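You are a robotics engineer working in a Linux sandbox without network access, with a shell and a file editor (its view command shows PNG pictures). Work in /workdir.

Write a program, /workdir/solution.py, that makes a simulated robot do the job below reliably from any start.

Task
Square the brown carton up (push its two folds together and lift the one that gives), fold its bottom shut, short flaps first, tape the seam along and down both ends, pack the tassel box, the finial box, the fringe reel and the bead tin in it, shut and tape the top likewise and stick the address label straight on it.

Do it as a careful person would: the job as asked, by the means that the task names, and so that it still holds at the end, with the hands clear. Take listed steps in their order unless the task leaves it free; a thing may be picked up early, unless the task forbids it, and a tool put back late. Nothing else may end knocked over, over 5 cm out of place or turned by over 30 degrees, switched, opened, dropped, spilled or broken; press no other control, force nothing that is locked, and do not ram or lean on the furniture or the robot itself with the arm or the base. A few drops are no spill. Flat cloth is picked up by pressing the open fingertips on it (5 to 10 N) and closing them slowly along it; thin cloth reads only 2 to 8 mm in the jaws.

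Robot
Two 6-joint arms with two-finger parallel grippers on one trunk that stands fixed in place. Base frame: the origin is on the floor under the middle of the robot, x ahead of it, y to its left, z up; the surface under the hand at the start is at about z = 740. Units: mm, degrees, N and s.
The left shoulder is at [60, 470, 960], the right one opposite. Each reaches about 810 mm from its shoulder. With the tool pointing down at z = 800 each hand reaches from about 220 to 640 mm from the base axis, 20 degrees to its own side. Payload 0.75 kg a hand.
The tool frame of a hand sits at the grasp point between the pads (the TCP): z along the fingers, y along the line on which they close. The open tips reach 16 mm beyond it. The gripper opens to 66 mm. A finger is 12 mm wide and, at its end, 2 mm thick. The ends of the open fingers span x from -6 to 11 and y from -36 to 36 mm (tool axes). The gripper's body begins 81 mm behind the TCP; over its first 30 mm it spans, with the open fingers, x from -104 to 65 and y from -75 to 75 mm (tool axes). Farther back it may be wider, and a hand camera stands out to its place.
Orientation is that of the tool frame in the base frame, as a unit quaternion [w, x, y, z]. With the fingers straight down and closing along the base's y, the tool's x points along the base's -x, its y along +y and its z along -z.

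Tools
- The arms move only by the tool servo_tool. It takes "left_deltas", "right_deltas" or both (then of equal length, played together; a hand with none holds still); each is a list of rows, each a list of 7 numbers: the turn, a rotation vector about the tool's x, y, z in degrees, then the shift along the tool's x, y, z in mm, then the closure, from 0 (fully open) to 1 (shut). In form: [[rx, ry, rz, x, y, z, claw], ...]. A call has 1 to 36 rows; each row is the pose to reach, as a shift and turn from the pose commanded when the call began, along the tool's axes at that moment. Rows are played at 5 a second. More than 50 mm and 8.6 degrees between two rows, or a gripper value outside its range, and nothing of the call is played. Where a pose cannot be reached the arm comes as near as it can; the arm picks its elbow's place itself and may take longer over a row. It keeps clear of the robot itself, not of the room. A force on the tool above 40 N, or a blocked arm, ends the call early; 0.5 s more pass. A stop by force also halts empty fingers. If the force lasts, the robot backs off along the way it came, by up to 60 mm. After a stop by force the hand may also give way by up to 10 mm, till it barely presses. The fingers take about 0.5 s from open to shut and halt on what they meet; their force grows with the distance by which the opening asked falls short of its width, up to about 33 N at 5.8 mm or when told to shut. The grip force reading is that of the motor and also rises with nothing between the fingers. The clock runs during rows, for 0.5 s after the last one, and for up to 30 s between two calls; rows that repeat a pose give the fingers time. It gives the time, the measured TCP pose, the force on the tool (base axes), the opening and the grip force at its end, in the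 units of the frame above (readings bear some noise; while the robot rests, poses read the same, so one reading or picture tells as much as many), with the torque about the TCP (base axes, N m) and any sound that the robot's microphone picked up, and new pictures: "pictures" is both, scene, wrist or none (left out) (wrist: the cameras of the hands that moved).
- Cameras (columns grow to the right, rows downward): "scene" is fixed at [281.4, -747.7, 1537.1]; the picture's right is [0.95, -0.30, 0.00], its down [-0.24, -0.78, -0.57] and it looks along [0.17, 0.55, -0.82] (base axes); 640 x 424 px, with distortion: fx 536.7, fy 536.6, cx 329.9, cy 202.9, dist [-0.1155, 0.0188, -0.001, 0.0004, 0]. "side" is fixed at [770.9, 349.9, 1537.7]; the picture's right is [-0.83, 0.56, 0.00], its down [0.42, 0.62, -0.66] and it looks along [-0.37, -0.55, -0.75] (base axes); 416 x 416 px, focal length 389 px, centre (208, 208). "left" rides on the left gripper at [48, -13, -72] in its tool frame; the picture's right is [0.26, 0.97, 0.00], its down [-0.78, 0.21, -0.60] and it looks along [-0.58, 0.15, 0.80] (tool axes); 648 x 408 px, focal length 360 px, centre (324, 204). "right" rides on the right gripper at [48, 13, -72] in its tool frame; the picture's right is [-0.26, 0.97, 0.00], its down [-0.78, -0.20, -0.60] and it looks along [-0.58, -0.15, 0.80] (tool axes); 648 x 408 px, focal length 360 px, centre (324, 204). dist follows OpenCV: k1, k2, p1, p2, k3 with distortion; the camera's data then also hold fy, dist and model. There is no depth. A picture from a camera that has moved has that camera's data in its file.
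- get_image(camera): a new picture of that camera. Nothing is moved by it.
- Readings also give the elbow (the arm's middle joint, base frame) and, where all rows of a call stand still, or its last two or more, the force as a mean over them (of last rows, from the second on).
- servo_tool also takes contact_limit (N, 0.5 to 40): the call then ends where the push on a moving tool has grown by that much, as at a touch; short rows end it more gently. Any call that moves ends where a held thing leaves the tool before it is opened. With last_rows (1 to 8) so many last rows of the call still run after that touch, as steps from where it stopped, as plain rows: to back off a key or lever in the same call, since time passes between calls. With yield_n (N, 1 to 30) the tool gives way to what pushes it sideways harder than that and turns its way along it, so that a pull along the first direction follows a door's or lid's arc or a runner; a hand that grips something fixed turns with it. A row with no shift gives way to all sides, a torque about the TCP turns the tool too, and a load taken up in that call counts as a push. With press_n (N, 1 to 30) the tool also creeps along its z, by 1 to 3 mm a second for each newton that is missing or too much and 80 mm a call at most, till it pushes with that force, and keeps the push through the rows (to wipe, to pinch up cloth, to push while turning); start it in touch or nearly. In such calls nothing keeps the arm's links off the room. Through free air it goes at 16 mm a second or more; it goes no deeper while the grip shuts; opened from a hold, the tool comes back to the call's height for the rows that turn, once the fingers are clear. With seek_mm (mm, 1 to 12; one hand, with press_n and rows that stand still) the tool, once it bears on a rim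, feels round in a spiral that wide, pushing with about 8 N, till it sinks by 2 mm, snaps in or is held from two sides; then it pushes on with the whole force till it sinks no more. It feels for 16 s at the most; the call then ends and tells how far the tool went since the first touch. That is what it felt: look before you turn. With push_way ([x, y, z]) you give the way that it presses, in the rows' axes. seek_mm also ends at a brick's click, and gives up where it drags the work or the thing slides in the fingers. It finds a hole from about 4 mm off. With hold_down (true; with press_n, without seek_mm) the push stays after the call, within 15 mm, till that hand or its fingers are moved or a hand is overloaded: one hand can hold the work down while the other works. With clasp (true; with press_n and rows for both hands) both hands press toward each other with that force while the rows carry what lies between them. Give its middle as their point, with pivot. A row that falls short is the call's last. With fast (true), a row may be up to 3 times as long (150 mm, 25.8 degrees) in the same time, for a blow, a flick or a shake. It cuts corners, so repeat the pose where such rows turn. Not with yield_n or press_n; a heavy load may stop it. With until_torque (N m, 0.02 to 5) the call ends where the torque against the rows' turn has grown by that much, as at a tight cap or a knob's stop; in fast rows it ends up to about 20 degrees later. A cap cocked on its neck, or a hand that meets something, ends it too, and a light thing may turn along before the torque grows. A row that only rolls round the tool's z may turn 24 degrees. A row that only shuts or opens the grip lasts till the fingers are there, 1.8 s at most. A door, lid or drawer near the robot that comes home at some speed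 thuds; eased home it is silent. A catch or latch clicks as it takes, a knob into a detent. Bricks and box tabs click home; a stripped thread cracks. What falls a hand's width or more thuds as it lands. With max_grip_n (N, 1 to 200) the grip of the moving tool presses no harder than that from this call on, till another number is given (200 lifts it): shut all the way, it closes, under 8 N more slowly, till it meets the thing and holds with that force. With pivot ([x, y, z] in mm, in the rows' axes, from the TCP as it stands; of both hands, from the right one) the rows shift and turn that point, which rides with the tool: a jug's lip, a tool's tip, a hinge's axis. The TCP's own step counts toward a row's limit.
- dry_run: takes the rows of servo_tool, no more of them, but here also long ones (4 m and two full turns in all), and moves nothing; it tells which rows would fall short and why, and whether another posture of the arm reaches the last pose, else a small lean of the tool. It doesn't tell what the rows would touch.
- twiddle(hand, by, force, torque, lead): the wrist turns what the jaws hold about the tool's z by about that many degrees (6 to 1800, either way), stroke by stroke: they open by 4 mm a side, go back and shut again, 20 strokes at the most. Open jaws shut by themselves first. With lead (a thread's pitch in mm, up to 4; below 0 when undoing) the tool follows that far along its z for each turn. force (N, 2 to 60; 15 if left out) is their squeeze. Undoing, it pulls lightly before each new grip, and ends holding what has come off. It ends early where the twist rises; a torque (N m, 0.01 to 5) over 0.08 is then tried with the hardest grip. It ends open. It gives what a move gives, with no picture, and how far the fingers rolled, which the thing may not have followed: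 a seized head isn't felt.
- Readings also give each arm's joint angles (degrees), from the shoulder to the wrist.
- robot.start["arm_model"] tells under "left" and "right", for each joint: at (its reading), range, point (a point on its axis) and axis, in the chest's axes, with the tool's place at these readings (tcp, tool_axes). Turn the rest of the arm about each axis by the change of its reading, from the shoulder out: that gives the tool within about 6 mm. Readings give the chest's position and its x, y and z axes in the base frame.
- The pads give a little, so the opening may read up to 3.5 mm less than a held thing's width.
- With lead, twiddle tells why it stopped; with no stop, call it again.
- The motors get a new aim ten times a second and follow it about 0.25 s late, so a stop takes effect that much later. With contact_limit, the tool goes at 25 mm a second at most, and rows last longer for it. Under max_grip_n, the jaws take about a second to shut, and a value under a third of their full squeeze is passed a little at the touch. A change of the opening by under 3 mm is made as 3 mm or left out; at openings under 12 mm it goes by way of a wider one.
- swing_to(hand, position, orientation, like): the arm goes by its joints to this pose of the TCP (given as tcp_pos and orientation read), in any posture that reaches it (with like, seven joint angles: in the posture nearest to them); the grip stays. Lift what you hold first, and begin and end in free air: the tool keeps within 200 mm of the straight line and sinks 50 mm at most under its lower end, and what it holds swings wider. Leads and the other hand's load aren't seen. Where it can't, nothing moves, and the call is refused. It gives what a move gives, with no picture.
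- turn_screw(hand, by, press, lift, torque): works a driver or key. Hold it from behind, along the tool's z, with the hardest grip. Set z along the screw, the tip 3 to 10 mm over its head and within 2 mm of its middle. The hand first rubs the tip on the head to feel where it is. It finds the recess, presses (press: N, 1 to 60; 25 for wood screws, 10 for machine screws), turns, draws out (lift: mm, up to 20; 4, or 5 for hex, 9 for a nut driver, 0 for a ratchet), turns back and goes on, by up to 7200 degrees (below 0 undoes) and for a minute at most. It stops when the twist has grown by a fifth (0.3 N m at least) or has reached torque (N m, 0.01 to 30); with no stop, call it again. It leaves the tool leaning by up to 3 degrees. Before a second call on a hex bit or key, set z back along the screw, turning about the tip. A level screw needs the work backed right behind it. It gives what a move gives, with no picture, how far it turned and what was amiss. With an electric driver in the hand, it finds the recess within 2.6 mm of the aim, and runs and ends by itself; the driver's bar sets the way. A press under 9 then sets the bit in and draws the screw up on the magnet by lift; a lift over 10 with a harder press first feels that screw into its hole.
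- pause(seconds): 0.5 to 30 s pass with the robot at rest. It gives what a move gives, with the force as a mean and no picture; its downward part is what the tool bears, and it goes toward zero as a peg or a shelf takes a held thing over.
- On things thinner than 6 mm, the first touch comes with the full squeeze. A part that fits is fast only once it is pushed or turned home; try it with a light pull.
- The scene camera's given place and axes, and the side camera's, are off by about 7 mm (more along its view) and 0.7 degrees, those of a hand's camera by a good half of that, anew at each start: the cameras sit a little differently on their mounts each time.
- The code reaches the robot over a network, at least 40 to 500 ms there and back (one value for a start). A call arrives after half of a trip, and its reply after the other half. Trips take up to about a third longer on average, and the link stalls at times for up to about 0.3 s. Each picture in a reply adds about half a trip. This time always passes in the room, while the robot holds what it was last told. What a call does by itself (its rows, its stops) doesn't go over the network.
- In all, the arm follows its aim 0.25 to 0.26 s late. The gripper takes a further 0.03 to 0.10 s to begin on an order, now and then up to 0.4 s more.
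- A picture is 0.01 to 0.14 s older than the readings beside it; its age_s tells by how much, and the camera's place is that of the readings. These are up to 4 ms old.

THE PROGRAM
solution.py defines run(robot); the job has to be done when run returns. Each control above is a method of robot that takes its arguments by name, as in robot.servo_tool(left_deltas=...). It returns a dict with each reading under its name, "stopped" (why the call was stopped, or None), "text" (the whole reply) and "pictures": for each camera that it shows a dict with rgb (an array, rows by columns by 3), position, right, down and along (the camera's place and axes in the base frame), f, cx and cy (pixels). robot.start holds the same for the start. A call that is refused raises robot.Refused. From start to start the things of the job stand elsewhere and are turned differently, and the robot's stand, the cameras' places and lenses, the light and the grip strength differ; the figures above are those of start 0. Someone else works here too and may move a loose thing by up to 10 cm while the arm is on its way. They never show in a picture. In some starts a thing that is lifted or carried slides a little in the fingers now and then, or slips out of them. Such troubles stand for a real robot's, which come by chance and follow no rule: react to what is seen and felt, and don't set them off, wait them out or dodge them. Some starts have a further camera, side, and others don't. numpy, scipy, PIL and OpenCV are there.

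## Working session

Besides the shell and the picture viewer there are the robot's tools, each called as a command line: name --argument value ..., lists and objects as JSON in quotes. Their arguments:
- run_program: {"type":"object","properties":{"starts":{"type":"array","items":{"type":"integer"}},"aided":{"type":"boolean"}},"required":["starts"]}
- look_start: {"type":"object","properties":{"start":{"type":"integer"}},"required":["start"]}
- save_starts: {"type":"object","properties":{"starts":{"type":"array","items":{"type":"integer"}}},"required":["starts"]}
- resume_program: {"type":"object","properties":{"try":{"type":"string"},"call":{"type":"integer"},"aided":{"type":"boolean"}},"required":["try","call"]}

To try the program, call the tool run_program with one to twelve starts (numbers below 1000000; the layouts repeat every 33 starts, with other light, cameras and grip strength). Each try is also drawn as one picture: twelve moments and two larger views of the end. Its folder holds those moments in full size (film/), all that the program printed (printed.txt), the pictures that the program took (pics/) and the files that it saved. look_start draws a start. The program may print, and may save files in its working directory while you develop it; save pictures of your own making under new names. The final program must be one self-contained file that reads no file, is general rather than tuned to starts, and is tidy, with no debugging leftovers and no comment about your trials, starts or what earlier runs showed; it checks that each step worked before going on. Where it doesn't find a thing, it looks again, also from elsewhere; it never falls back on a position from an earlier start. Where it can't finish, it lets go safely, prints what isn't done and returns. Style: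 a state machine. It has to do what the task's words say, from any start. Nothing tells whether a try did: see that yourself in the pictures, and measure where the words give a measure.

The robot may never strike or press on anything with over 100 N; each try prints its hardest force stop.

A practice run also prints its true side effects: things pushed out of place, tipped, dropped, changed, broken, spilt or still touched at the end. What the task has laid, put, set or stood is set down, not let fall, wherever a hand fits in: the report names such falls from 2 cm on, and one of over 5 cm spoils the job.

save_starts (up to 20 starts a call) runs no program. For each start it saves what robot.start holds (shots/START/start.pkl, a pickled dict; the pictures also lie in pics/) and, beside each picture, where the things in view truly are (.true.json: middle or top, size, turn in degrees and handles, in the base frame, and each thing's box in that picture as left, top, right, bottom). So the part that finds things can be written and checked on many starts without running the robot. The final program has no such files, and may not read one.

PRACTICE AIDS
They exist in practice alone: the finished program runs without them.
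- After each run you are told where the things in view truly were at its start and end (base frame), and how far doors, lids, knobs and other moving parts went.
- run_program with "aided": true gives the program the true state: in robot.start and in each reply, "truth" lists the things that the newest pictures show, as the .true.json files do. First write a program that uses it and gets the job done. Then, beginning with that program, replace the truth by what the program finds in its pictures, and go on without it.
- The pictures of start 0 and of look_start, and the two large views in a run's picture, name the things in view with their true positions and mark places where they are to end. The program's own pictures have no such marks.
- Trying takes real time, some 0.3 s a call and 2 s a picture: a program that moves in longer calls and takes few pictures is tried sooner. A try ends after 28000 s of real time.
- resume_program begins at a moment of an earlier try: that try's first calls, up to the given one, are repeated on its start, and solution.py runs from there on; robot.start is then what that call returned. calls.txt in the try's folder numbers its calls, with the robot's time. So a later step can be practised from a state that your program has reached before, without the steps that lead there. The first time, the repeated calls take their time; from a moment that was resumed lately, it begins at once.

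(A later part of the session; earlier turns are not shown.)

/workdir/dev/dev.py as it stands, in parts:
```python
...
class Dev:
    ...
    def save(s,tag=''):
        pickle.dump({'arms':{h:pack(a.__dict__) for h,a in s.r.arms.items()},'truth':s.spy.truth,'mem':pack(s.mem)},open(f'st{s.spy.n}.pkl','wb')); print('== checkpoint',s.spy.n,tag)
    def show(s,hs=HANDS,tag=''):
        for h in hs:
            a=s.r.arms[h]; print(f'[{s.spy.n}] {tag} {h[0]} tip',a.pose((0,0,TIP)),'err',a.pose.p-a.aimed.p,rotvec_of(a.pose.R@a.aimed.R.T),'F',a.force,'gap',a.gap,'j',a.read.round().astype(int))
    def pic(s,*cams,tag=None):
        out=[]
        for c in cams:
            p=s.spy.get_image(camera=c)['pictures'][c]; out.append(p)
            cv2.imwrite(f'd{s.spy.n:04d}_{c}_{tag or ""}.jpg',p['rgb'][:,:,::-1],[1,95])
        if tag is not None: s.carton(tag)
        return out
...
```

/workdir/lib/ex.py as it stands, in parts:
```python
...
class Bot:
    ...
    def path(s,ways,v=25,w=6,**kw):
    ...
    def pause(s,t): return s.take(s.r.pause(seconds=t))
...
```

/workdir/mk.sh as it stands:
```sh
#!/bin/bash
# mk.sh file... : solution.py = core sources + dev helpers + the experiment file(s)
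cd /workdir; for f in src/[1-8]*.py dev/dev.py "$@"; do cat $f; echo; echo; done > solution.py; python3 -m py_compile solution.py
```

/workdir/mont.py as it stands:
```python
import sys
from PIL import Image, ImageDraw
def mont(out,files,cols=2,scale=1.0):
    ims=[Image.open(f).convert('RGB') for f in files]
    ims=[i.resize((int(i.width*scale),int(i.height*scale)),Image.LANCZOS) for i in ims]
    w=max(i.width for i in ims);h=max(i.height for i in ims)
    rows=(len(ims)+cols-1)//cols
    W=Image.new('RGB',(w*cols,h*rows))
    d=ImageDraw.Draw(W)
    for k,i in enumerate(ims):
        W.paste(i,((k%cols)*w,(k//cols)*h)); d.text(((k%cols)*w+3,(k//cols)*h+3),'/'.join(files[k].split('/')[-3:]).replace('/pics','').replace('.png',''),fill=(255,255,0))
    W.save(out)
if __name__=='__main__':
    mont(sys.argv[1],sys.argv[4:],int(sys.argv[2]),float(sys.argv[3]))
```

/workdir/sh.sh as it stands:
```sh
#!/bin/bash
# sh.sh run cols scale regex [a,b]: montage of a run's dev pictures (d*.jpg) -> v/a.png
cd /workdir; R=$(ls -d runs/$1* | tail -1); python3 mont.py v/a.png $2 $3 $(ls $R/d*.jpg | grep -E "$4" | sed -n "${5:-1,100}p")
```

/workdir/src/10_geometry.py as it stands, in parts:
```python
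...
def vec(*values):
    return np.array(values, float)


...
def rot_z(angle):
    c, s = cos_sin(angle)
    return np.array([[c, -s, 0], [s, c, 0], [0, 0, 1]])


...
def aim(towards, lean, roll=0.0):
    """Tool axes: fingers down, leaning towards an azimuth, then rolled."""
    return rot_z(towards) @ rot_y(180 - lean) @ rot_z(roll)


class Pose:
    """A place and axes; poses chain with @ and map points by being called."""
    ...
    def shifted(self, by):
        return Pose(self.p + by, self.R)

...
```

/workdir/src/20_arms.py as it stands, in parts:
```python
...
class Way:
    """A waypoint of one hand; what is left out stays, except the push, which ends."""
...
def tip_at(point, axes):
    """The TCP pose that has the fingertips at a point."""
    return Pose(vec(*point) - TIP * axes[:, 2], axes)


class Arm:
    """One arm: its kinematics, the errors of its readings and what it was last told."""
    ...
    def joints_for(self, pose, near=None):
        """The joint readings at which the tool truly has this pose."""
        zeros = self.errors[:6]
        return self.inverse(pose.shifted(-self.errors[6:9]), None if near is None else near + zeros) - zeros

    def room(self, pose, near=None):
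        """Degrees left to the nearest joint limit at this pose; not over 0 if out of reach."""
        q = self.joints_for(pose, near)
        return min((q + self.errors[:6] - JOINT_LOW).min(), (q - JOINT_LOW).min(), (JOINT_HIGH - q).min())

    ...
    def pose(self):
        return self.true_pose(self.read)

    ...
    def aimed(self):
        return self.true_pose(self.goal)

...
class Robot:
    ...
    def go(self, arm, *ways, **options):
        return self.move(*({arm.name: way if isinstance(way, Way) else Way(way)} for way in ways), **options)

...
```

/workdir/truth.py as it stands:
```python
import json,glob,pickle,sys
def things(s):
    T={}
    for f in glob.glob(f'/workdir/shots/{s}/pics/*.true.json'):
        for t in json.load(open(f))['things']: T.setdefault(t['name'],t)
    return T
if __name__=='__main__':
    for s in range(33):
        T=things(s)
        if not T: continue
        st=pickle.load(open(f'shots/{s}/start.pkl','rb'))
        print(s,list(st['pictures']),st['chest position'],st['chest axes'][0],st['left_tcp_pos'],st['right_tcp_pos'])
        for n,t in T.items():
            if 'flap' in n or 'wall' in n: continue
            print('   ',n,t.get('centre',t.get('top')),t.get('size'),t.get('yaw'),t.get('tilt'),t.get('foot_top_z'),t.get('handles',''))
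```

```bash
cd /workdir
cat > /tmp/t.py <<'EOF'
exec(open('/workdir/src/10_geometry.py').read()); exec(open('/workdir/src/20_arms.py').read())
np.set_printoptions(precision=0,suppress=True)
L=Arm('left')
for az in (-90,-75):
  for roll in (90,-90,0):
    p=tip_at((410,52,744),aim(az,38,roll)); print(az,roll,L.joints_for(p),L.room(p))
EOF
python3 /tmp/t.py
cat > dev/e2.py <<'EOF'
def run(robot):
    d=Dev(robot,state=(10,51)); r=d.r; L,R=r.left,r.right
    X=443; yh=-188; RR=aim(90,15); RL=aim(-85,38,-90)
    r.go(L,L.aimed.shifted(vec(-50,10,20)),L.aimed.shifted(vec(-60,10,130)),Way(L.joints_for(tip_at((395,62,860),RL)),gap=0),tip_at((395,62,760),RL),tip_at((395,57,744),RL))
    d.show(['left']); d.pic('side',tag='ready')
    def at(t,k=8,z=0): return tip_at((X-20,yh-170*np.cos(np.radians(t))+k,741+170*np.sin(np.radians(t))+z),RR)
    r.go(R,at(12,-20,60),at(12,-20),at(12))
    def arc(th0,th1,**k):
        r.go(R,*[at(t,**k) for t in np.linspace(th0,th1,5)[1:]]); d.show(); d.pic('side',tag=str(th1)); d.save()
    arc(12,40);arc(40,70,k=12);arc(70,90,k=15,z=-4)
    arc(90,70,k=12);arc(70,50);arc(50,30)
    r.go(R,R.aimed.shifted(vec(0,-80,30)),speed=75); d.show(); d.pic('side',tag='off'); d.save()
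EOF
./mk.sh dev/e2.py
```

```text
-90 90 [ 39.  44.  94.  63.  32. 167.] 8.18907315211652
-90 -90 [ 39.  44.  94.  63.  32. -13.] 26.494027736827903
-90 0 [  39.   44.   94.   63.   32. -103.] 26.494027736827903
-75 90 [ 43.  41. 101.  75.  20. 169.] 6.093816688135121
-75 -90 [ 43.  41. 101.  75.  20. -11.] 29.298032075532745
-75 0 [  43.   41.  101.   75.   20. -101.] 29.298032075532745
```

resume_program --try "010_start18" --call 51 --aided true

```text
start 18: the program ran to its end; ended at 118 s after 17 calls; force stops 0; side effects: order is still touched; picture: runs/011_start18/film.png
truly, at the start (base frame, mm): brown carton middle [435.0, -115.0, 742.0], turned -90.0 degrees; tassel box middle [305.0, 103.0, 755.0], turned 164.0 degrees; brown carton inside top [390.0, -115.0, 828.0], turned -90.0 degrees; finial box middle [437.0, 223.0, 757.0], turned -154.0 degrees; fringe reel middle [431.0, 52.0, 759.0], turned 13.0 degrees; bead tin middle [343.0, 252.0, 757.0], turned -142.0 degrees; address label middle [540.0, 130.0, 815.0], turned -90.0 degrees; brown carton front bottom flap middle [341.0, -115.0, 742.0], turned to 0.0 degrees (shut 90.0, open 0.0); brown carton left wall middle [435.0, -80.0, 749.0], turned to 2.0 degrees (shut 90.0, open 0.0); brown carton left bottom flap middle [345.0, -80.0, 749.0], turned to 0.0 degrees (shut 90.0, open 0.0); brown carton back wall middle [435.0, -285.0, 752.0], turned to 178.0 degrees (shut 90.0, open 0.0); brown carton back bottom flap middle [341.0, -285.0, 752.0], turned to 0.0 degrees (shut 90.0, open 0.0); brown carton left top flap middle [525.0, -80.0, 749.0], turned to 0.0 degrees (shut 90.0, open 0.0); brown carton front top flap middle [529.0, -115.0, 742.0], turned to 0.0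 degrees (shut 90.0, open 0.0); brown carton back top flap middle [529.0, -285.0, 752.0], turned to 0.0 degrees (shut 90.0, open 0.0); label feeder middle [566.0, 130.0, 777.0], turned -90.0 degrees
truly, at the end (base frame, mm): brown carton middle [446.0, -62.0, 742.0], turned -88.0 degrees; tassel box middle [300.0, 361.0, 755.0], turned -180.0 degrees; brown carton inside top [401.0, -64.0, 828.0], turned -88.0 degrees; finial box middle [437.0, 223.0, 757.0], turned -154.0 degrees; fringe reel middle [416.0, 369.0, 759.0], turned 60.0 degrees; bead tin middle [343.0, 252.0, 757.0], turned -142.0 degrees; address label middle [540.0, 130.0, 815.0], turned -90.0 degrees; brown carton left wall middle [444.0, -16.0, 786.0], turned to 28.8 degrees (shut 90.0, open 0.0); brown carton left bottom flap middle [354.0, -19.0, 786.0], turned to 0.9 degrees (shut 90.0, open 0.0); brown carton front bottom flap middle [352.0, -65.0, 742.0], turned to 0.0 degrees (shut 90.0, open 0.0); brown carton left top flap middle [534.0, -13.0, 786.0], turned to 0.0 degrees (shut 90.0, open 0.0); red tape gun middle [459.0, -533.0, 769.0], turned 5.0 degrees; brown carton right wall middle [453.0, -257.0, 783.0], turned to 28.8 degrees (shut 90.0, open 0.0); brown carton right bottom flap middle [363.0, -260.0, 783.0], turned to 0.7 degrees (shut 90.0, open 0.0); label feeder middle [566.0, 130.0, 777.0], turned -90.0 degrees; brown carton front top flap middle [540.0, -59.0, 742.0], turned to 0.6 degrees (shut 90.0, open 0.0)
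truly, parts that move: brown carton front bottom flap turns from 90 (shut) to 0 (open) degrees: 0 at the start, 0 to 0 on the way, 0 at the end; brown carton left wall turns from 90 (shut) to 0 (open) degrees: 2 at the start, 2 to 96.9 on the way, 28.8 at the end; brown carton left bottom flap turns from 90 (shut) to 0 (open) degrees: 0 at the start, 0 to 0.9 on the way, 0.9 at the end; brown carton back wall turns from 90 (shut) to 0 (open) degrees: 178 at the start, 83.1 to 178 on the way, 147.7 at the end; brown carton back bottom flap turns from 90 (shut) to 0 (open) degrees: 0 at the start, 0 to 0 on the way, 0 at the end; brown carton left top flap turns from 90 (shut) to 0 (open) degrees: 0 at the start, 0 to 0 on the way, 0 at the end; brown carton front top flap turns from 90 (shut) to 0 (open) degrees: 0 at the start, 0 to 0.6 on the way, 0.6 at the end; brown carton back top flap turns from 90 (shut) to 0 (open) degrees: 0 at the start, 0 to 0 on the way, 0 at the end
 -85]
[56] 40 F [444.0, -63.0, 742.0] -88.0 0 in [399.0, -64.0, 828.0] -88.0 bb=0 bw=140 fb=0 lb=1 lt=0 lw=40 rb=-0 rt=-0 rw=40
== checkpoint 56 
[57]  l tip [398.   57.2 743.1] err [ 2.9  0.2 -0.9] [ 0.  -0.2  0.3] F [-2.3  2.7  3. ] gap 0.0 j [ 40  41 100  72  28 -18]
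[57]  r tip [ 424.2 -240.6  900.4] err [ 1.2 -6.4 -0.3] [-0.1 -0.  -0.5] F [-9.4 -6.8 -1.3] gap 66.0 j [ 26  13 102  15  56 -70]
[58] 70 F [444.0, -63.0, 742.0] -88.0 0 in [400.0, -65.0, 829.0] -88.0 bb=0 bt=0 bw=107 fb=0 lb=1 lt=0 lw=73 rb=1 rt=-0 rw=73
== checkpoint 58 
[59]  l tip [403.   61.4 743.1] err [ 7.8  4.4 -0.9] [ 0.  -0.2  1. ] F [-1.3  4.6  2.9] gap 0.0 j [ 39  41 100  72  28 -18]
[59]  r tip [ 429.2 -186.6  906.4] err [  6.1 -13.3  -0.5] [-1.2 -0.1 -1. ] F [ -9.  -11.9   0. ] gap 66.0 j [ 33  18  94  12  59 -61]
[60] 90 F [450.0, -77.0, 743.0] -88.0 1 in [400.0, -65.0, 829.0] -88.0 bb=0 bw=83 fb=0 lb=1 lt=0 lw=97 rb=4 rt=-0 rw=97
== checkpoint 60 
[61]  l tip [399.5  58.4 743.1] err [ 4.3  1.4 -0.9] [ 0.  -0.2  0.5] F [-2.   3.8  3.5] gap 0.0 j [ 40  41 100  72  28 -18]
[61]  r tip [ 425.4 -234.6  900.6] err [ 2.5 -0.5 -0.2] [0.2 0.1 0. ] F [10.9  5.4 -1.7] gap 66.0 j [ 27  14 102  15  57 -70]
[62] 70 F [447.0, -62.0, 742.0] -87.0 0 in [400.0, -65.0, 829.0] -88.0 bb=0 bt=0 bw=106 fb=0 lb=1 lt=0 lw=74 rb=2 rt=-0 rw=74
== checkpoint 62 
[63]  l tip [398.4  58.1 742.2] err [ 3.4  1.  -1.8] [ 0.1 -0.1  0.4] F [-2.4  2.5  3. ] gap 0.0 j [ 40  41 100  72  28 -18]
[63]  r tip [ 424.9 -288.   873.8] err [1.8 1.3 2.6] [ 0.  -0.5 -0.1] F [2.7 1.  3.4] gap 66.0 j [ 20  13 109  17  52 -79]
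[64] 50 F [446.0, -62.0, 742.0] -88.0 0 in [400.0, -65.0, 829.0] -88.0 bb=0 bt=0 bw=126 fb=0 lb=1 lt=0 lw=54 rb=2 rt=-0 rw=54
== checkpoint 64 
[65]  l tip [399.   57.6 742.6] err [ 3.9  0.6 -1.3] [ 0.1 -0.2  0.3] F [-1.4  3.5  3.3] gap 0.0 j [ 40  41 100  72  28 -18]
[65]  r tip [ 424.3 -329.4  827.1] err [ 1.2 -2.1  1.1] [-0.2 -0.4 -0.2] F [ 1.8 -1.1  4.8] gap 66.0 j [ 14  16 115  19  45 -89]
[66] 30 F [446.0, -62.0, 742.0] -88.0 0 in [401.0, -63.0, 829.0] -88.0 bb=0 bw=148 fb=0 lb=1 lt=0 lw=32 rb=1 rt=-0 rw=32
== checkpoint 66 
[67]  l tip [399.   57.6 742.6] err [ 3.9  0.6 -1.3] [ 0.1 -0.2  0.3] F [-1.8  2.4  2.7] gap 0.0 j [ 40  41 100  72  28 -18]
[67]  r tip [ 420.3 -406.2  854.3] err [-2.5  1.  -1.7] [0.1 0.7 0.2] F [ 0.5  1.2 -5.2] gap 66.0 j [  2  11 116  18  53 -99]
[68] off F [446.0, -62.0, 742.0] -88.0 0 in [401.0, -64.0, 828.0] -88.0 fb=0 ft=1 lb=1 lt=0 lw=29 rb=1 rw=29
== checkpoint 68
```

```bash
cd /workdir
cat > dev/e2.py <<'EOF'
def run(robot):
    d=Dev(robot,state=(11,60)); r=d.r; L,R=r.left,r.right
    X=443; yh=-188; RR=aim(90,15); RL=aim(-85,38,-90)
    def at(t,k=8,z=0): return tip_at((X-20,yh-170*np.cos(np.radians(t))+k,741+170*np.sin(np.radians(t))+z),RR)
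    def arc(th0,th1,**k):
        r.go(R,*[at(t,**k) for t in np.linspace(th0,th1,5)[1:]]); d.pic('side',tag=str(th1))
    d.pic('scene','right','left')
    for i in range(3): d.spy.pause(seconds=30)
    d.pic('side',tag='held');d.save()
    arc(90,70,k=12);arc(70,50);arc(50,30)
    r.go(R,R.aimed.shifted(vec(0,-80,30)),speed=75); d.pic('side',tag='off'); d.save()
EOF
./mk.sh dev/e2.py
```

```text
(no output)
```

resume_program --try "011_start18" --call 60 --aided true

```text
start 18: the program ran to its end; ended at 210 s after 15 calls; force stops 0; side effects: order is still touched; picture: runs/012_start18/film.png
truly, at the start (base frame, mm): brown carton middle [435.0, -115.0, 742.0], turned -90.0 degrees; tassel box middle [305.0, 103.0, 755.0], turned 164.0 degrees; brown carton inside top [390.0, -115.0, 828.0], turned -90.0 degrees; finial box middle [437.0, 223.0, 757.0], turned -154.0 degrees; fringe reel middle [431.0, 52.0, 759.0], turned 13.0 degrees; bead tin middle [343.0, 252.0, 757.0], turned -142.0 degrees; address label middle [540.0, 130.0, 815.0], turned -90.0 degrees; brown carton front bottom flap middle [341.0, -115.0, 742.0], turned to 0.0 degrees (shut 90.0, open 0.0); brown carton left wall middle [435.0, -80.0, 749.0], turned to 2.0 degrees (shut 90.0, open 0.0); brown carton left bottom flap middle [345.0, -80.0, 749.0], turned to 0.0 degrees (shut 90.0, open 0.0); brown carton back wall middle [435.0, -285.0, 752.0], turned to 178.0 degrees (shut 90.0, open 0.0); brown carton back bottom flap middle [341.0, -285.0, 752.0], turned to 0.0 degrees (shut 90.0, open 0.0); brown carton left top flap middle [525.0, -80.0, 749.0], turned to 0.0 degrees (shut 90.0, open 0.0); brown carton front top flap middle [529.0, -115.0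, 742.0], turned to 0.0 degrees (shut 90.0, open 0.0); brown carton back top flap middle [529.0, -285.0, 752.0], turned to 0.0 degrees (shut 90.0, open 0.0); label feeder middle [566.0, 130.0, 777.0], turned -90.0 degrees
truly, at the end (base frame, mm): brown carton middle [447.0, -64.0, 742.0], turned -89.0 degrees; tassel box middle [300.0, 361.0, 755.0], turned -180.0 degrees; brown carton inside top [402.0, -65.0, 828.0], turned -89.0 degrees; finial box middle [437.0, 223.0, 757.0], turned -154.0 degrees; fringe reel middle [416.0, 369.0, 759.0], turned 60.0 degrees; bead tin middle [343.0, 252.0, 757.0], turned -142.0 degrees; address label middle [540.0, 130.0, 815.0], turned -90.0 degrees; brown carton left bottom flap middle [356.0, -15.0, 793.0], turned to 0.9 degrees (shut 90.0, open 0.0); brown carton left wall middle [446.0, -13.0, 793.0], turned to 34.3 degrees (shut 90.0, open 0.0); brown carton front bottom flap middle [353.0, -65.0, 742.0], turned to 0.1 degrees (shut 90.0, open 0.0); brown carton left top flap middle [536.0, -12.0, 793.0], turned to 0.0 degrees (shut 90.0, open 0.0); red tape gun middle [459.0, -533.0, 769.0], turned 5.0 degrees; brown carton right wall middle [449.0, -255.0, 790.0], turned to 34.3 degrees (shut 90.0, open 0.0); brown carton right bottom flap middle [359.0, -256.0, 791.0], turned to 1.3 degrees (shut 90.0, open 0.0); label feeder middle [566.0, 130.0, 777.0], turned -90.0 degrees; brown carton front top flap middle [540.0, -63.0, 742.0], turned to 0.7 degrees (shut 90.0, open 0.0)
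truly, parts that move: brown carton front bottom flap turns from 90 (shut) to 0 (open) degrees: 0 at the start, 0 to 0.1 on the way, 0.1 at the end; brown carton left wall turns from 90 (shut) to 0 (open) degrees: 2 at the start, 2 to 103.7 on the way, 34.3 at the end; brown carton left bottom flap turns from 90 (shut) to 0 (open) degrees: 0 at the start, 0 to 0.9 on the way, 0.9 at the end; brown carton back wall turns from 90 (shut) to 0 (open) degrees: 178 at the start, 76.3 to 178 on the way, 145.7 at the end; brown carton back bottom flap turns from 90 (shut) to 0 (open) degrees: 0 at the start, 0 to 0 on the way, 0 at the end; brown carton left top flap turns from 90 (shut) to 0 (open) degrees: 0 at the start, 0 to 0 on the way, 0 at the end; brown carton front top flap turns from 90 (shut) to 0 (open) degrees: 0 at the start, 0 to 0.7 on the way, 0.7 at the end; brown carton back top flap turns from 90 (shut) to 0 (open) degrees: 0 at the start, 0 to 0 on the way, 0 at the end
[67] held F [451.0, -89.0, 744.0] -88.0 1 in [406.0, -79.0, 831.0] -88.0 bb=0 bw=76 fb=0 lb=1 lt=0 lw=104 rb=4 rt=-0 rw=104
== checkpoint 67 
[69] 70 F [448.0, -79.0, 742.0] -89.0 0 in [404.0, -80.0, 828.0] -89.0 bb=0 bw=100 fb=0 lb=1 lt=0 lw=80 rb=1 rt=-0 rw=80
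[71] 50 F [448.0, -71.0, 742.0] -89.0 0 in [404.0, -72.0, 828.0] -89.0 bb=0 bw=122 fb=0 lb=1 lt=0 lw=58 rb=1 rt=-0 rw=58
[73] 30 F [447.0, -64.0, 742.0] -89.0 0 in [402.0, -64.0, 828.0] -89.0 bb=0 bw=146 fb=0 lb=1 lt=0 lw=34 rb=1 rt=-0 rw=34
[75] off F [447.0, -64.0, 742.0] -89.0 0 in [402.0, -65.0, 828.0] -89.0 fb=0 ft=1 lb=1 lt=0 lw=34 rb=1 rw=34
== checkpoint 75
```

```bash
cd /workdir && ./sh.sh 012 3 1 '.' 1,6
```

```text
(no output)
```

View /workdir/v/a.png

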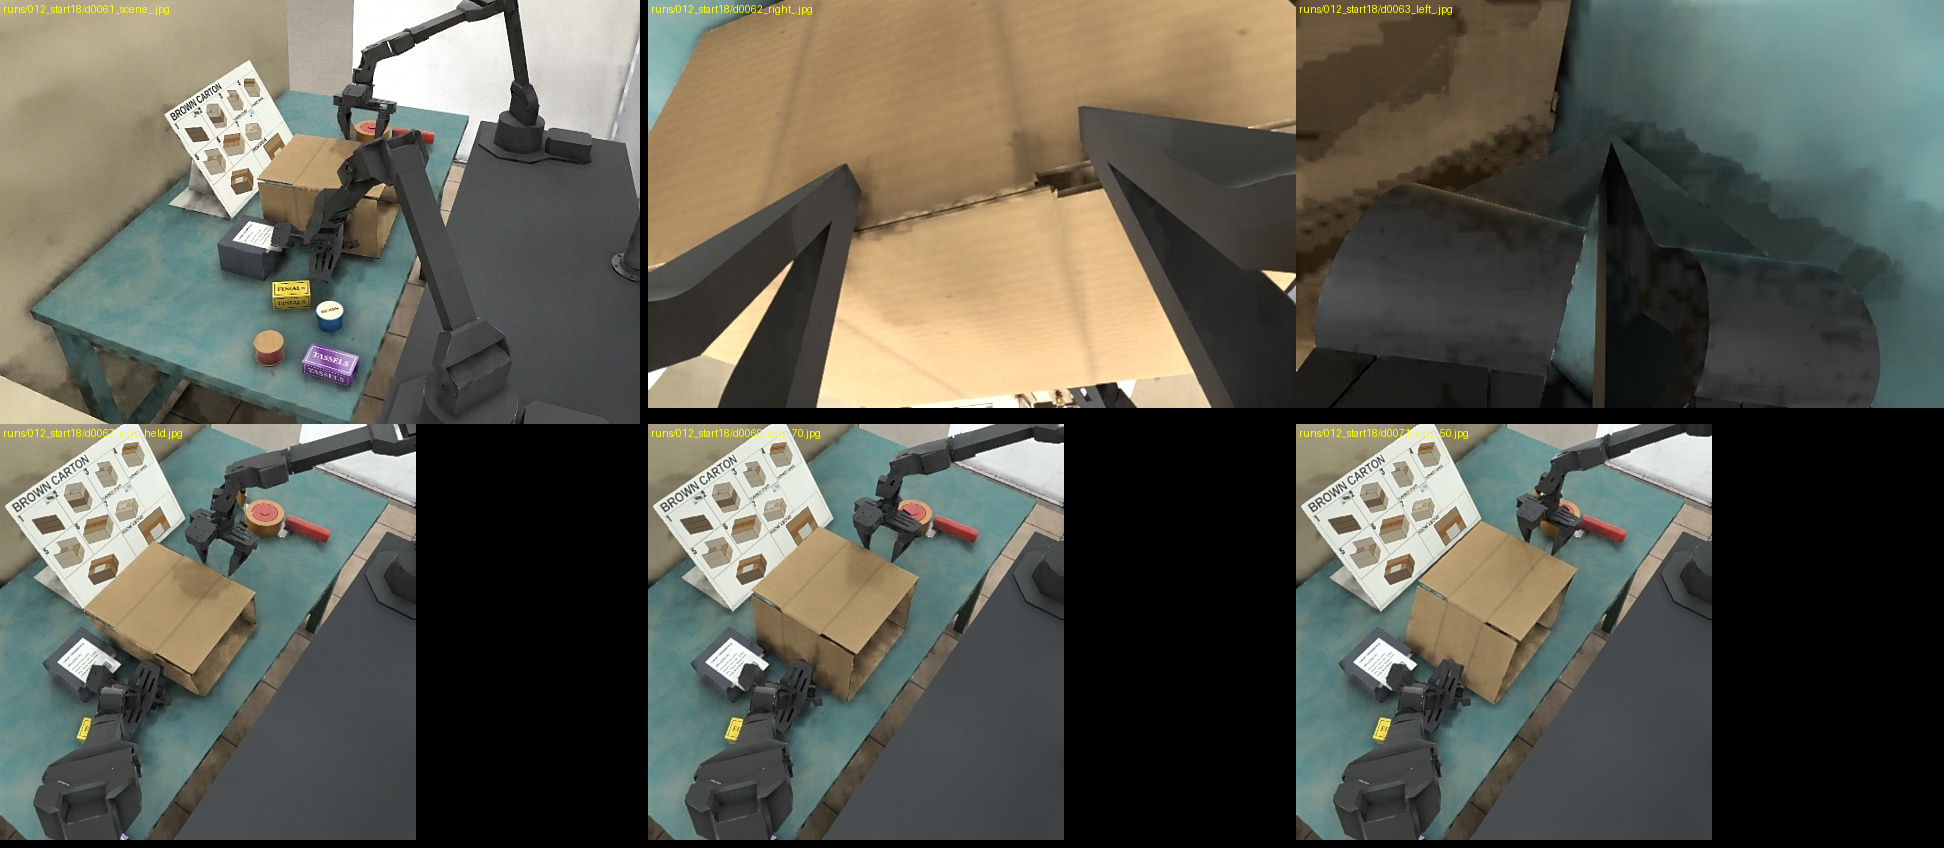

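```bash
cd /workdir
cat > /tmp/lay.py <<'EOF'
import sys; sys.path.insert(0,'/workdir')
from truth import *; import numpy as np, cv2
ims=[]
def box(c,s,yaw):
    a=np.radians(yaw); R=np.array([[np.cos(a),-np.sin(a)],[np.sin(a),np.cos(a)]])
    return np.array([[-1,-1],[1,-1],[1,1],[-1,1]])*np.array(s[:2])/2@R.T+c[:2]
S=.27
def px(P): P=np.atleast_2d(P); return np.int32(np.c_[(480-P[:,1])*S,(760-P[:,0])*S]*16)
for s in range(23):
    T=things(s); im=np.full((190,340,3),255,np.uint8)
    for x in range(100,800,100): cv2.line(im,*map(tuple,px([[x,480],[x,-800]])),(225,225,225),1,8,4)
    for y in range(-700,500,100): cv2.line(im,*map(tuple,px([[100,y],[760,y]])),(225,225,225) if y else (150,150,150),1,8,4)
    i=T['brown carton inside']; a=np.radians(i['yaw']); ex=np.array([np.cos(a),np.sin(a)]); ey=np.array([-ex[1],ex[0]])
    c=np.array(i['top'][:2])+45*ey
    cv2.polylines(im,[px(box(c+85*ex,(410,272),i['yaw']))],1,(0,90,160),1,16,4)
    o=f"{s:2d} F {c.round()} {i['yaw']}"
    for n,col in (('tassel box',(160,0,160)),('finial box',(0,190,210)),('fringe reel',(0,0,140)),('bead tin',(200,80,0)),('label feeder',(0,0,0)),('address label',(120,120,120)),('red tape gun',(0,0,255))):
        if n in T:
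            t=T[n]; cv2.polylines(im,[px(box(np.array(t['centre']),t['size'],t['yaw']))],1,col,1,16,4)
            if n in('address label','red tape gun'): o+=f" | {n[:7]} {t['centre'][:2]} {t['yaw']} rel {(np.array([ey,-ex])@(np.array(t['centre'][:2])-c)).round()}"
    for y in (470,-470): cv2.circle(im,tuple(px([60,y])[0]),int(750*S*16),(0,200,0),1,16,4)
    cv2.putText(im,str(s),(5,15),0,.5,(0,0,0)); cv2.rectangle(im,(0,0),(339,189),(0,0,0)); ims.append(im); print(o)
ims+= [ims[0]*0]*(25-len(ims))
cv2.imwrite('/workdir/v/a.png',np.vstack([np.hstack(ims[i:i+5]) for i in range(0,25,5)]))
EOF
python3 /tmp/lay.py
```

```text
 0 F [ 435. -215.] -90.0 | address [540.0, 30.0] -90.0 rel [105. 245.]
 1 F [ 485. -115.] -90.0 | address [531.0, 193.0] -78.0 rel [ 46. 308.]
 2 F [ 504. -187.] -100.0 | address [510.0, 83.0] -111.0 rel [-41. 267.]
 3 F [ 386. -199.] -74.0 | address [524.0, 100.0] -82.0 rel [215. 249.]
 4 F [ 484. -268.] -79.0 | address [515.0, 11.0] -87.0 rel [ 84. 268.]
 5 F [ 485. -165.] -90.0 | address [590.0, 80.0] -90.0 rel [105. 245.]
 6 F [ 409. -126.] -73.0 | address [617.0, 153.0] -56.0 rel [280. 206.]
 7 F [ 461. -154.] -98.0 | address [546.0, 135.0] -65.0 rel [ 44. 298.] | red tap [485.0, -524.0] -4.0 rel [  76. -363.]
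 8 F [ 492. -163.] -101.0 | address [590.0, 80.0] -90.0 rel [ 50. 257.]
 9 F [ 554. -281.] -81.0 | address [629.0, -56.0] -92.0 rel [109. 211.]
10 F [ 485. -165.] -90.0 | address [590.0, 80.0] -90.0 rel [105. 245.]
11 F [ 363. -248.] -94.0 | address [574.0, 25.0] -71.0 rel [192. 287.]
12 F [ 435. -215.] -90.0 | address [540.0, 30.0] -90.0 rel [105. 245.]
13 F [ 443. -168.] -89.0 | address [576.0, 50.0] -71.0 rel [137. 216.]
14 F [ 402. -229.] -81.0 | address [541.0, 40.0] -122.0 rel [179. 244.]
15 F [ 517. -202.] -85.0 | address [573.0, 32.0] -83.0 rel [ 76. 228.]
16 F [ 362. -197.] -76.0 | address [559.0, 98.0] -79.0 rel [263. 239.]
17 F [ 426. -108.] -88.0 | address [579.0, 127.0] -79.0 rel [161. 230.]
18 F [ 435. -115.] -90.0 | address [540.0, 130.0] -90.0 rel [105. 245.]
19 F [ 415. -144.] -70.0 | address [568.0, 132.0] -107.0 rel [238. 207.]
20 F [ 394. -109.] -94.0 | address [522.0, 163.0] -76.0 rel [109. 280.]
21 F [439. -93.] -85.0 | address [598.0, 219.0] -76.0 rel [186. 297.]
22 F [ 489. -203.] -90.0 | address [552.0, 68.0] -64.0 rel [ 63. 271.]
```

View /workdir/v/a.png

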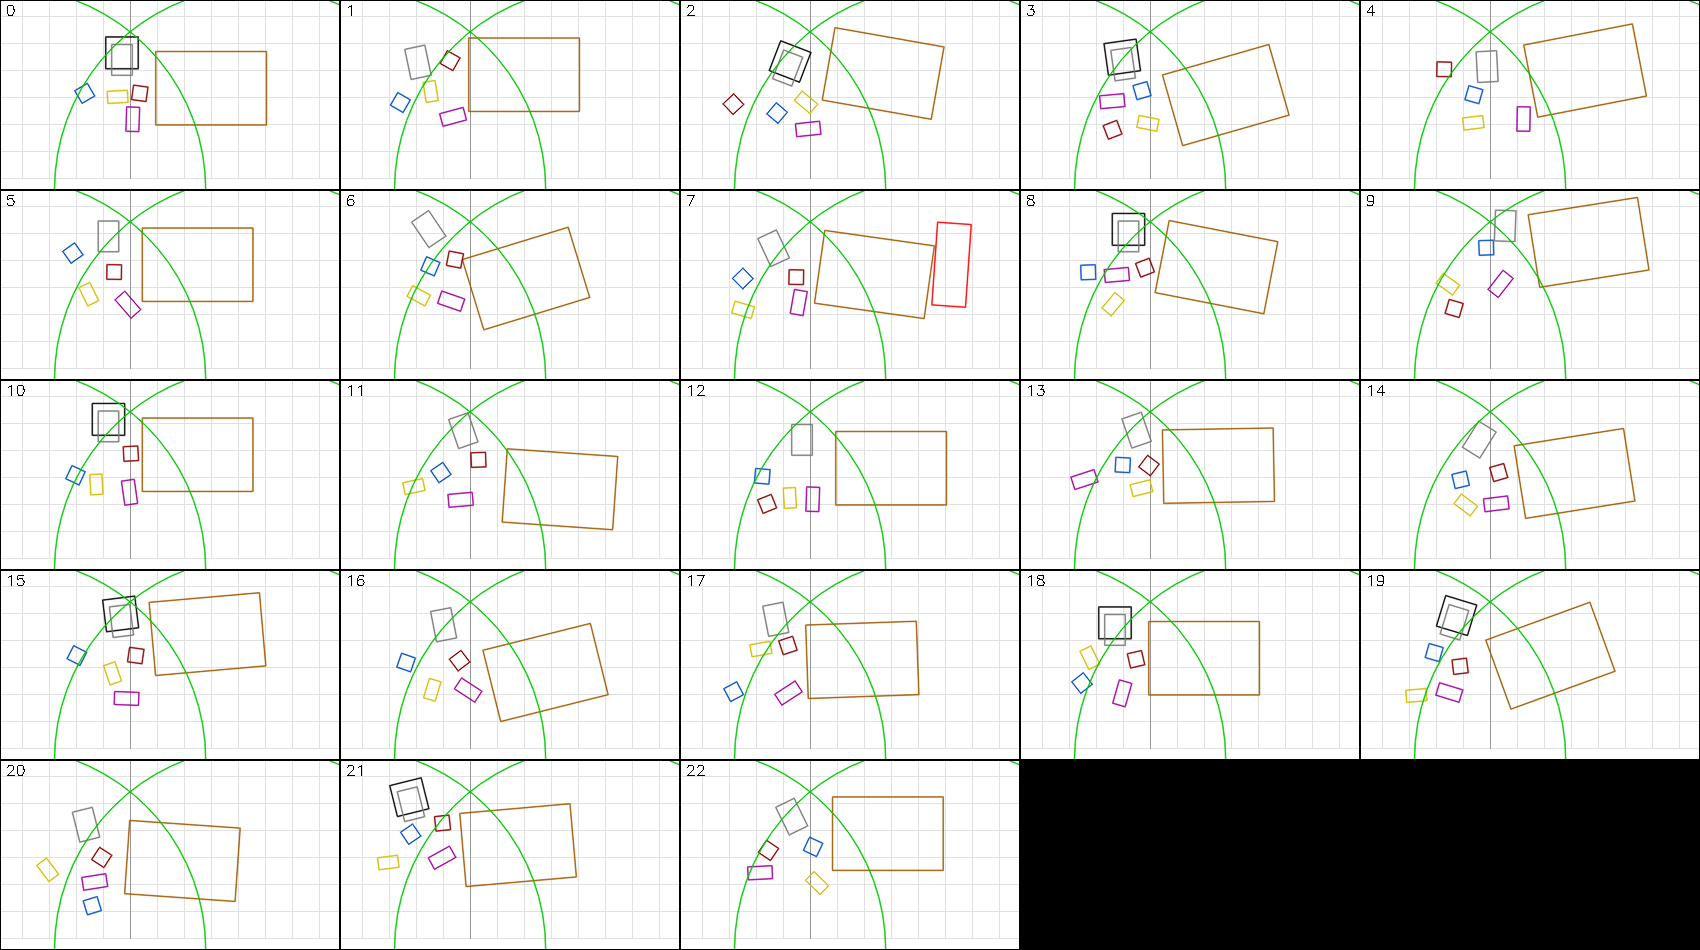

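```bash
cd /workdir && cat > dev/e2.py <<'EOF'
def frame(d):
    i=d.T['brown carton inside']; C=Pose(vec(*i['top'])*vec(1,1,0),rot_z(i['yaw']+90)); return Pose(C((45,0,0)),C.R)
def run(robot):
    d=Dev(robot,state=(12,75)); r=d.r; L,R=r.left,r.right
    RL=aim(-85,38,-90)
    r.go(L,L.aimed.shifted(vec(-30,20,20)),L.aimed.shifted(vec(-50,40,140)))
    R0=aim(90,0)
    r.go(R,tip_at((447,-200,900),R0),tip_at((447,-200,790),R0))
    r.go(R,Way(tip_at((447,-200,752),R0),push=(0,0,-8)),speed=60)
    r.go(R,Way(tip_at((355,-305,752),R0),push=(0,0,-8)),speed=60); d.show(['right'])
    r.go(R,R.pose.shifted(vec(0,10,130))); d.pic('side',tag='dragged')
    C=frame(d); A=C.yaw
    RL=aim(-85+A,38,-90); RR=aim(90+A,25,90)
    r.go(L,tip_at(C((-10,135,860)),RL),tip_at(C((-10,135,760)),RL),tip_at(C((-10,124,744)),RL))
    def at(t,k=8,z=0,lean=25):
        RR=aim(90+A,lean,90); low=C((0,-120-170*np.cos(np.radians(t))+k,738+170*np.sin(np.radians(t))+z))
        return tip_at(low+RR[:,1]*30*np.sign(RR[2,1]),RR)
    r.go(R,Way(R.joints_for(at(34,-20,70)),gap=60),at(34,-20),at(34)); d.save()
    def arc(th0,th1,**k):
        r.go(R,*[at(t,**k) for t in np.linspace(th0,th1,5)[1:]]); d.show(); d.pic('side',tag=str(th1)); d.save()
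    arc(34,70,k=10);arc(70,92,k=12,z=-4)
    r.go(R,Way(at(92,8,-10,10),push=(0,0,-14))); d.show(); d.pic('side','scene',tag='press')
    r.go(L,L.aimed.shifted(vec(-30,60,20)),L.aimed.shifted(vec(-80,200,160))); d.pic('side',tag='leftoff'); d.save()
    for t0,t1 in((92,120),(120,145),(145,165)):
        r.go(R,*[Way(at(t,8,3,3),push=(0,0,-14)) for t in np.linspace(t0,t1,5)[1:]]); d.show(['right']); d.pic('side',tag=str(t1)); d.save()
    r.go(R,*[Way(at(t,8,6,3)) for t in np.linspace(165,100,8)[1:]]); d.pic('side',tag='100')
    r.go(R,R.aimed.shifted(vec(0,-40,50)),speed=75); d.pic('side',tag='off'); d.save()
EOF
./mk.sh dev/e2.py
```

```text
(no output)
```

resume_program --try "012_start18" --call 75 --aided true

```text
start 18: the program ran to its end; ended at 244 s after 27 calls; force stops 0; side effects: none; picture: runs/013_start18/film.png
truly, at the start (base frame, mm): brown carton middle [435.0, -115.0, 742.0], turned -90.0 degrees; tassel box middle [305.0, 103.0, 755.0], turned 164.0 degrees; brown carton inside top [390.0, -115.0, 828.0], turned -90.0 degrees; finial box middle [437.0, 223.0, 757.0], turned -154.0 degrees; fringe reel middle [431.0, 52.0, 759.0], turned 13.0 degrees; bead tin middle [343.0, 252.0, 757.0], turned -142.0 degrees; address label middle [540.0, 130.0, 815.0], turned -90.0 degrees; brown carton front bottom flap middle [341.0, -115.0, 742.0], turned to 0.0 degrees (shut 90.0, open 0.0); brown carton left wall middle [435.0, -80.0, 749.0], turned to 2.0 degrees (shut 90.0, open 0.0); brown carton left bottom flap middle [345.0, -80.0, 749.0], turned to 0.0 degrees (shut 90.0, open 0.0); brown carton back wall middle [435.0, -285.0, 752.0], turned to 178.0 degrees (shut 90.0, open 0.0); brown carton back bottom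 flap middle [341.0, -285.0, 752.0], turned to 0.0 degrees (shut 90.0, open 0.0); brown carton left top flap middle [525.0, -80.0, 749.0], turned to 0.0 degrees (shut 90.0, open 0.0); brown carton front top flap middle [529.0, -115.0, 742.0], turned to 0.0 degrees (shut 90.0, open 0.0); brown carton back top flap middle [529.0, -285.0, 752.0], turned to 0.0 degrees (shut 90.0, open 0.0); label feeder middle [566.0, 130.0, 777.0], turned -90.0 degrees
truly, at the end (base frame, mm): brown carton middle [362.0, -147.0, 742.0], turned -91.0 degrees; tassel box middle [300.0, 361.0, 755.0], turned -180.0 degrees; brown carton inside top [317.0, -146.0, 828.0], turned -91.0 degrees; finial box middle [437.0, 223.0, 757.0], turned -154.0 degrees; fringe reel middle [416.0, 369.0, 759.0], turned 60.0 degrees; bead tin middle [343.0, 252.0, 757.0], turned -142.0 degrees; address label middle [540.0, 130.0, 815.0], turned -90.0 degrees; brown carton back wall middle [359.0, -316.0, 755.0], turned to 177.0 degrees (shut 90.0, open 0.0); brown carton back bottom flap middle [265.0, -315.0, 755.0], turned to 0.0 degrees (shut 90.0, open 0.0); brown carton back top flap middle [453.0, -318.0, 755.0], turned to 0.0 degrees (shut 90.0, open 0.0); brown carton left wall middle [362.0, -111.0, 750.0], turned to 3.0 degrees (shut 90.0, open 0.0); brown carton front bottom flap middle [268.0, -145.0, 742.0], turned to 0.1 degrees (shut 90.0, open 0.0); brown carton front top flap middle [456.0, -148.0, 742.0], turned to 0.3 degrees (shut 90.0, open 0.0); brown carton left bottom flap middle [273.0, -110.0, 750.0], turned to 0.2 degrees (shut 90.0, open 0.0); brown carton left top flap middle [452.0, -113.0, 750.0], turned to 0.0 degrees (shut 90.0, open 0.0); label feeder middle [566.0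, 130.0, 777.0], turned -90.0 degrees
truly, parts that move: brown carton front bottom flap turns from 90 (shut) to 0 (open) degrees: 0 at the start, 0 to 0.1 on the way, 0.1 at the end; brown carton left wall turns from 90 (shut) to 0 (open) degrees: 2 at the start, 2 to 103.7 on the way, 3 at the end; brown carton left bottom flap turns from 90 (shut) to 0 (open) degrees: 0 at the start, 0 to 0.9 on the way, 0.2 at the end; brown carton back wall turns from 90 (shut) to 0 (open) degrees: 178 at the start, 76.3 to 178 on the way, 177 at the end; brown carton back bottom flap turns from 90 (shut) to 0 (open) degrees: 0 at the start, 0 to 0 on the way, 0 at the end; brown carton left top flap turns from 90 (shut) to 0 (open) degrees: 0 at the start, 0 to 0 on the way, 0 at the end; brown carton front top flap turns from 90 (shut) to 0 (open) degrees: 0 at the start, 0 to 0.7 on the way, 0.3 at the end; brown carton back top flap turns from 90 (shut) to 0 (open) degrees: 0 at the start, 0 to 0 on the way, 0 at the end
 -60]
[81] dragged F [362.0, -147.0, 742.0] -91.0 0 in [317.0, -146.0, 828.0] -91.0 bb=0 bt=0 bw=177 fb=0 ft=0 lb=0 lt=0 lw=3 rb=0 rt=0 rw=3
== checkpoint 83 
[84]  l tip [356.3 -23.  746.8] err [ 2.1 -0.4  2.8] [ 0.  -0.4 -0.4] F [-4.8  5.4  3.9] gap 0.0 j [51 44 91 64 24 -1]
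[84]  r tip [ 358.6 -286.7  909.9] err [-0.9  1.  -0.5] [-0.1  0.   0.1] F [-0.8 -0.7 -5.9] gap 60.1 j [ 18  -2 124  29  52   3]
[85] 70 F [362.0, -147.0, 742.0] -91.0 0 in [317.0, -146.0, 828.0] -91.0 bb=0 bt=0 bw=177 fb=0 ft=0 lb=0 lt=0 lw=3 rw=3
== checkpoint 85 
[86]  l tip [356.  -22.7 745.8] err [ 1.9 -0.1  1.8] [ 0.1 -0.3 -0.4] F [-2.6  5.7  3.6] gap 0.0 j [51 44 91 64 24 -1]
[86]  r tip [ 359.4 -222.5  916.3] err [-1.2 -0.8 -0.3] [-0.2  0.3  0.2] F [-6.7 -5.  -0.3] gap 60.1 j [ 29   2 117  27  50  14]
[87] 92 F [362.0, -147.0, 742.0] -91.0 0 in [317.0, -146.0, 828.0] -91.0 bb=0 bt=0 bw=177 fb=0 ft=0 lb=0 lt=0 lw=3 rw=3
== checkpoint 87 
[88]  l tip [356.  -22.7 745.8] err [ 1.9 -0.1  1.8] [ 0.1 -0.3 -0.4] F [-3.3  4.6  3.8] gap 0.0 j [51 44 91 64 24 -1]
[88]  r tip [ 356.  -228.6  892.6] err [ -4.3  -5.  -10.5] [-1.1  1.3 -0. ] F [-7.4 -5.9 -0.9] gap 60.1 j [ 36   7 112   8  55  33]
[90] press F [362.0, -147.0, 742.0] -91.0 0 in [317.0, -146.0, 828.0] -91.0 bb=0 bt=0 bw=177 fb=0 ft=0 lb=0 lt=0 lw=3 rw=3
[92] leftoff F [362.0, -147.0, 742.0] -91.0 0 in [317.0, -146.0, 828.0] -91.0 bb=0 bt=0 bw=177 fb=0 ft=0 lb=0 lt=0 lw=3 rw=3
== checkpoint 92 
[93]  r tip [ 358.2 -147.8  878.4] err [ -3.5  -3.5 -11.4] [-1.4  1.3  0.1] F [-6.7 -8.9 -0.4] gap 60.1 j [47 21 94  1 63 48]
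[94] 120 F [362.0, -147.0, 742.0] -91.0 0 in [317.0, -146.0, 828.0] -91.0 bb=0 bt=0 bw=177 fb=0 ft=0 lb=0 lt=0 lw=3 rw=3
== checkpoint 94 
[95]  r tip [360.4 -96.  828.2] err [ -2.3  -5.9 -11.9] [-1.8  1.2 -0.1] F [-7.2 -9.3  1.7] gap 60.1 j [52 32 86  1 60 52]
[96] 145 F [362.0, -147.0, 742.0] -91.0 0 in [317.0, -146.0, 828.0] -91.0 bb=0 bt=0 bw=177 fb=0 ft=0 lb=0 lt=0 lw=3 rw=3
== checkpoint 96 
[97]  r tip [360.4 -73.6 774.7] err [ -2.8  -8.5 -11.8] [-1.7  1.   0.1] F [-6.3 -9.9  2. ] gap 60.1 j [53 40 82  1 55 54]
[98] 165 F [362.0, -147.0, 742.0] -91.0 0 in [317.0, -146.0, 828.0] -91.0 bb=0 bt=0 bw=177 fb=0 ft=0 lb=0 lt=0 lw=3 rw=3
== checkpoint 98 
[100] 100 F [362.0, -147.0, 742.0] -91.0 0 in [317.0, -146.0, 828.0] -91.0 bb=0 bt=0 bw=177 fb=0 ft=0 lb=0 lt=0 lw=3 rw=3
[102] off F [362.0, -147.0, 742.0] -91.0 0 in [317.0, -146.0, 828.0] -91.0 bb=0 bt=0 bw=177 fb=0 ft=0 lw=3 rb=0 rt=0 rw=3
== checkpoint 102
```

```bash
cd /workdir && cat runs/013*/printed.txt | cut -c1-170 | head -30; ./sh.sh 013 5 0.8 'side'
```

```text
[79]  r tip [ 358.1 -302.2  753.6] err [3.  2.8 1.6] [ 0.3 -0.2  0.3] F [7.1 6.8 1.8] gap 65.8 j [ 30  22 124  -1  32 -60]
[81] dragged F [362.0, -147.0, 742.0] -91.0 0 in [317.0, -146.0, 828.0] -91.0 bb=0 bt=0 bw=177 fb=0 ft=0 lb=0 lt=0 lw=3 rb=0 rt=0 rw=3
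== checkpoint 83 
[84]  l tip [356.3 -23.  746.8] err [ 2.1 -0.4  2.8] [ 0.  -0.4 -0.4] F [-4.8  5.4  3.9] gap 0.0 j [51 44 91 64 24 -1]
[84]  r tip [ 358.6 -286.7  909.9] err [-0.9  1.  -0.5] [-0.1  0.   0.1] F [-0.8 -0.7 -5.9] gap 60.1 j [ 18  -2 124  29  52   3]
[85] 70 F [362.0, -147.0, 742.0] -91.0 0 in [317.0, -146.0, 828.0] -91.0 bb=0 bt=0 bw=177 fb=0 ft=0 lb=0 lt=0 lw=3 rw=3
== checkpoint 85 
[86]  l tip [356.  -22.7 745.8] err [ 1.9 -0.1  1.8] [ 0.1 -0.3 -0.4] F [-2.6  5.7  3.6] gap 0.0 j [51 44 91 64 24 -1]
[86]  r tip [ 359.4 -222.5  916.3] err [-1.2 -0.8 -0.3] [-0.2  0.3  0.2] F [-6.7 -5.  -0.3] gap 60.1 j [ 29   2 117  27  50  14]
[87] 92 F [362.0, -147.0, 742.0] -91.0 0 in [317.0, -146.0, 828.0] -91.0 bb=0 bt=0 bw=177 fb=0 ft=0 lb=0 lt=0 lw=3 rw=3
== checkpoint 87 
[88]  l tip [356.  -22.7 745.8] err [ 1.9 -0.1  1.8] [ 0.1 -0.3 -0.4] F [-3.3  4.6  3.8] gap 0.0 j [51 44 91 64 24 -1]
[88]  r tip [ 356.  -228.6  892.6] err [ -4.3  -5.  -10.5] [-1.1  1.3 -0. ] F [-7.4 -5.9 -0.9] gap 60.1 j [ 36   7 112   8  55  33]
[90] press F [362.0, -147.0, 742.0] -91.0 0 in [317.0, -146.0, 828.0] -91.0 bb=0 bt=0 bw=177 fb=0 ft=0 lb=0 lt=0 lw=3 rw=3
[92] leftoff F [362.0, -147.0, 742.0] -91.0 0 in [317.0, -146.0, 828.0] -91.0 bb=0 bt=0 bw=177 fb=0 ft=0 lb=0 lt=0 lw=3 rw=3
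== checkpoint 92 
[93]  r tip [ 358.2 -147.8  878.4] err [ -3.5  -3.5 -11.4] [-1.4  1.3  0.1] F [-6.7 -8.9 -0.4] gap 60.1 j [47 21 94  1 63 48]
[94] 120 F [362.0, -147.0, 742.0] -91.0 0 in [317.0, -146.0, 828.0] -91.0 bb=0 bt=0 bw=177 fb=0 ft=0 lb=0 lt=0 lw=3 rw=3
== checkpoint 94 
[95]  r tip [360.4 -96.  828.2] err [ -2.3  -5.9 -11.9] [-1.8  1.2 -0.1] F [-7.2 -9.3  1.7] gap 60.1 j [52 32 86  1 60 52]
[96] 145 F [362.0, -147.0, 742.0] -91.0 0 in [317.0, -146.0, 828.0] -91.0 bb=0 bt=0 bw=177 fb=0 ft=0 lb=0 lt=0 lw=3 rw=3
== checkpoint 96 
[97]  r tip [360.4 -73.6 774.7] err [ -2.8  -8.5 -11.8] [-1.7  1.   0.1] F [-6.3 -9.9  2. ] gap 60.1 j [53 40 82  1 55 54]
[98] 165 F [362.0, -147.0, 742.0] -91.0 0 in [317.0, -146.0, 828.0] -91.0 bb=0 bt=0 bw=177 fb=0 ft=0 lb=0 lt=0 lw=3 rw=3
== checkpoint 98 
[100] 100 F [362.0, -147.0, 742.0] -91.0 0 in [317.0, -146.0, 828.0] -91.0 bb=0 bt=0 bw=177 fb=0 ft=0 lb=0 lt=0 lw=3 rw=3
[102] off F [362.0, -147.0, 742.0] -91.0 0 in [317.0, -146.0, 828.0] -91.0 bb=0 bt=0 bw=177 fb=0 ft=0 lw=3 rb=0 rt=0 rw=3
== checkpoint 102 
```

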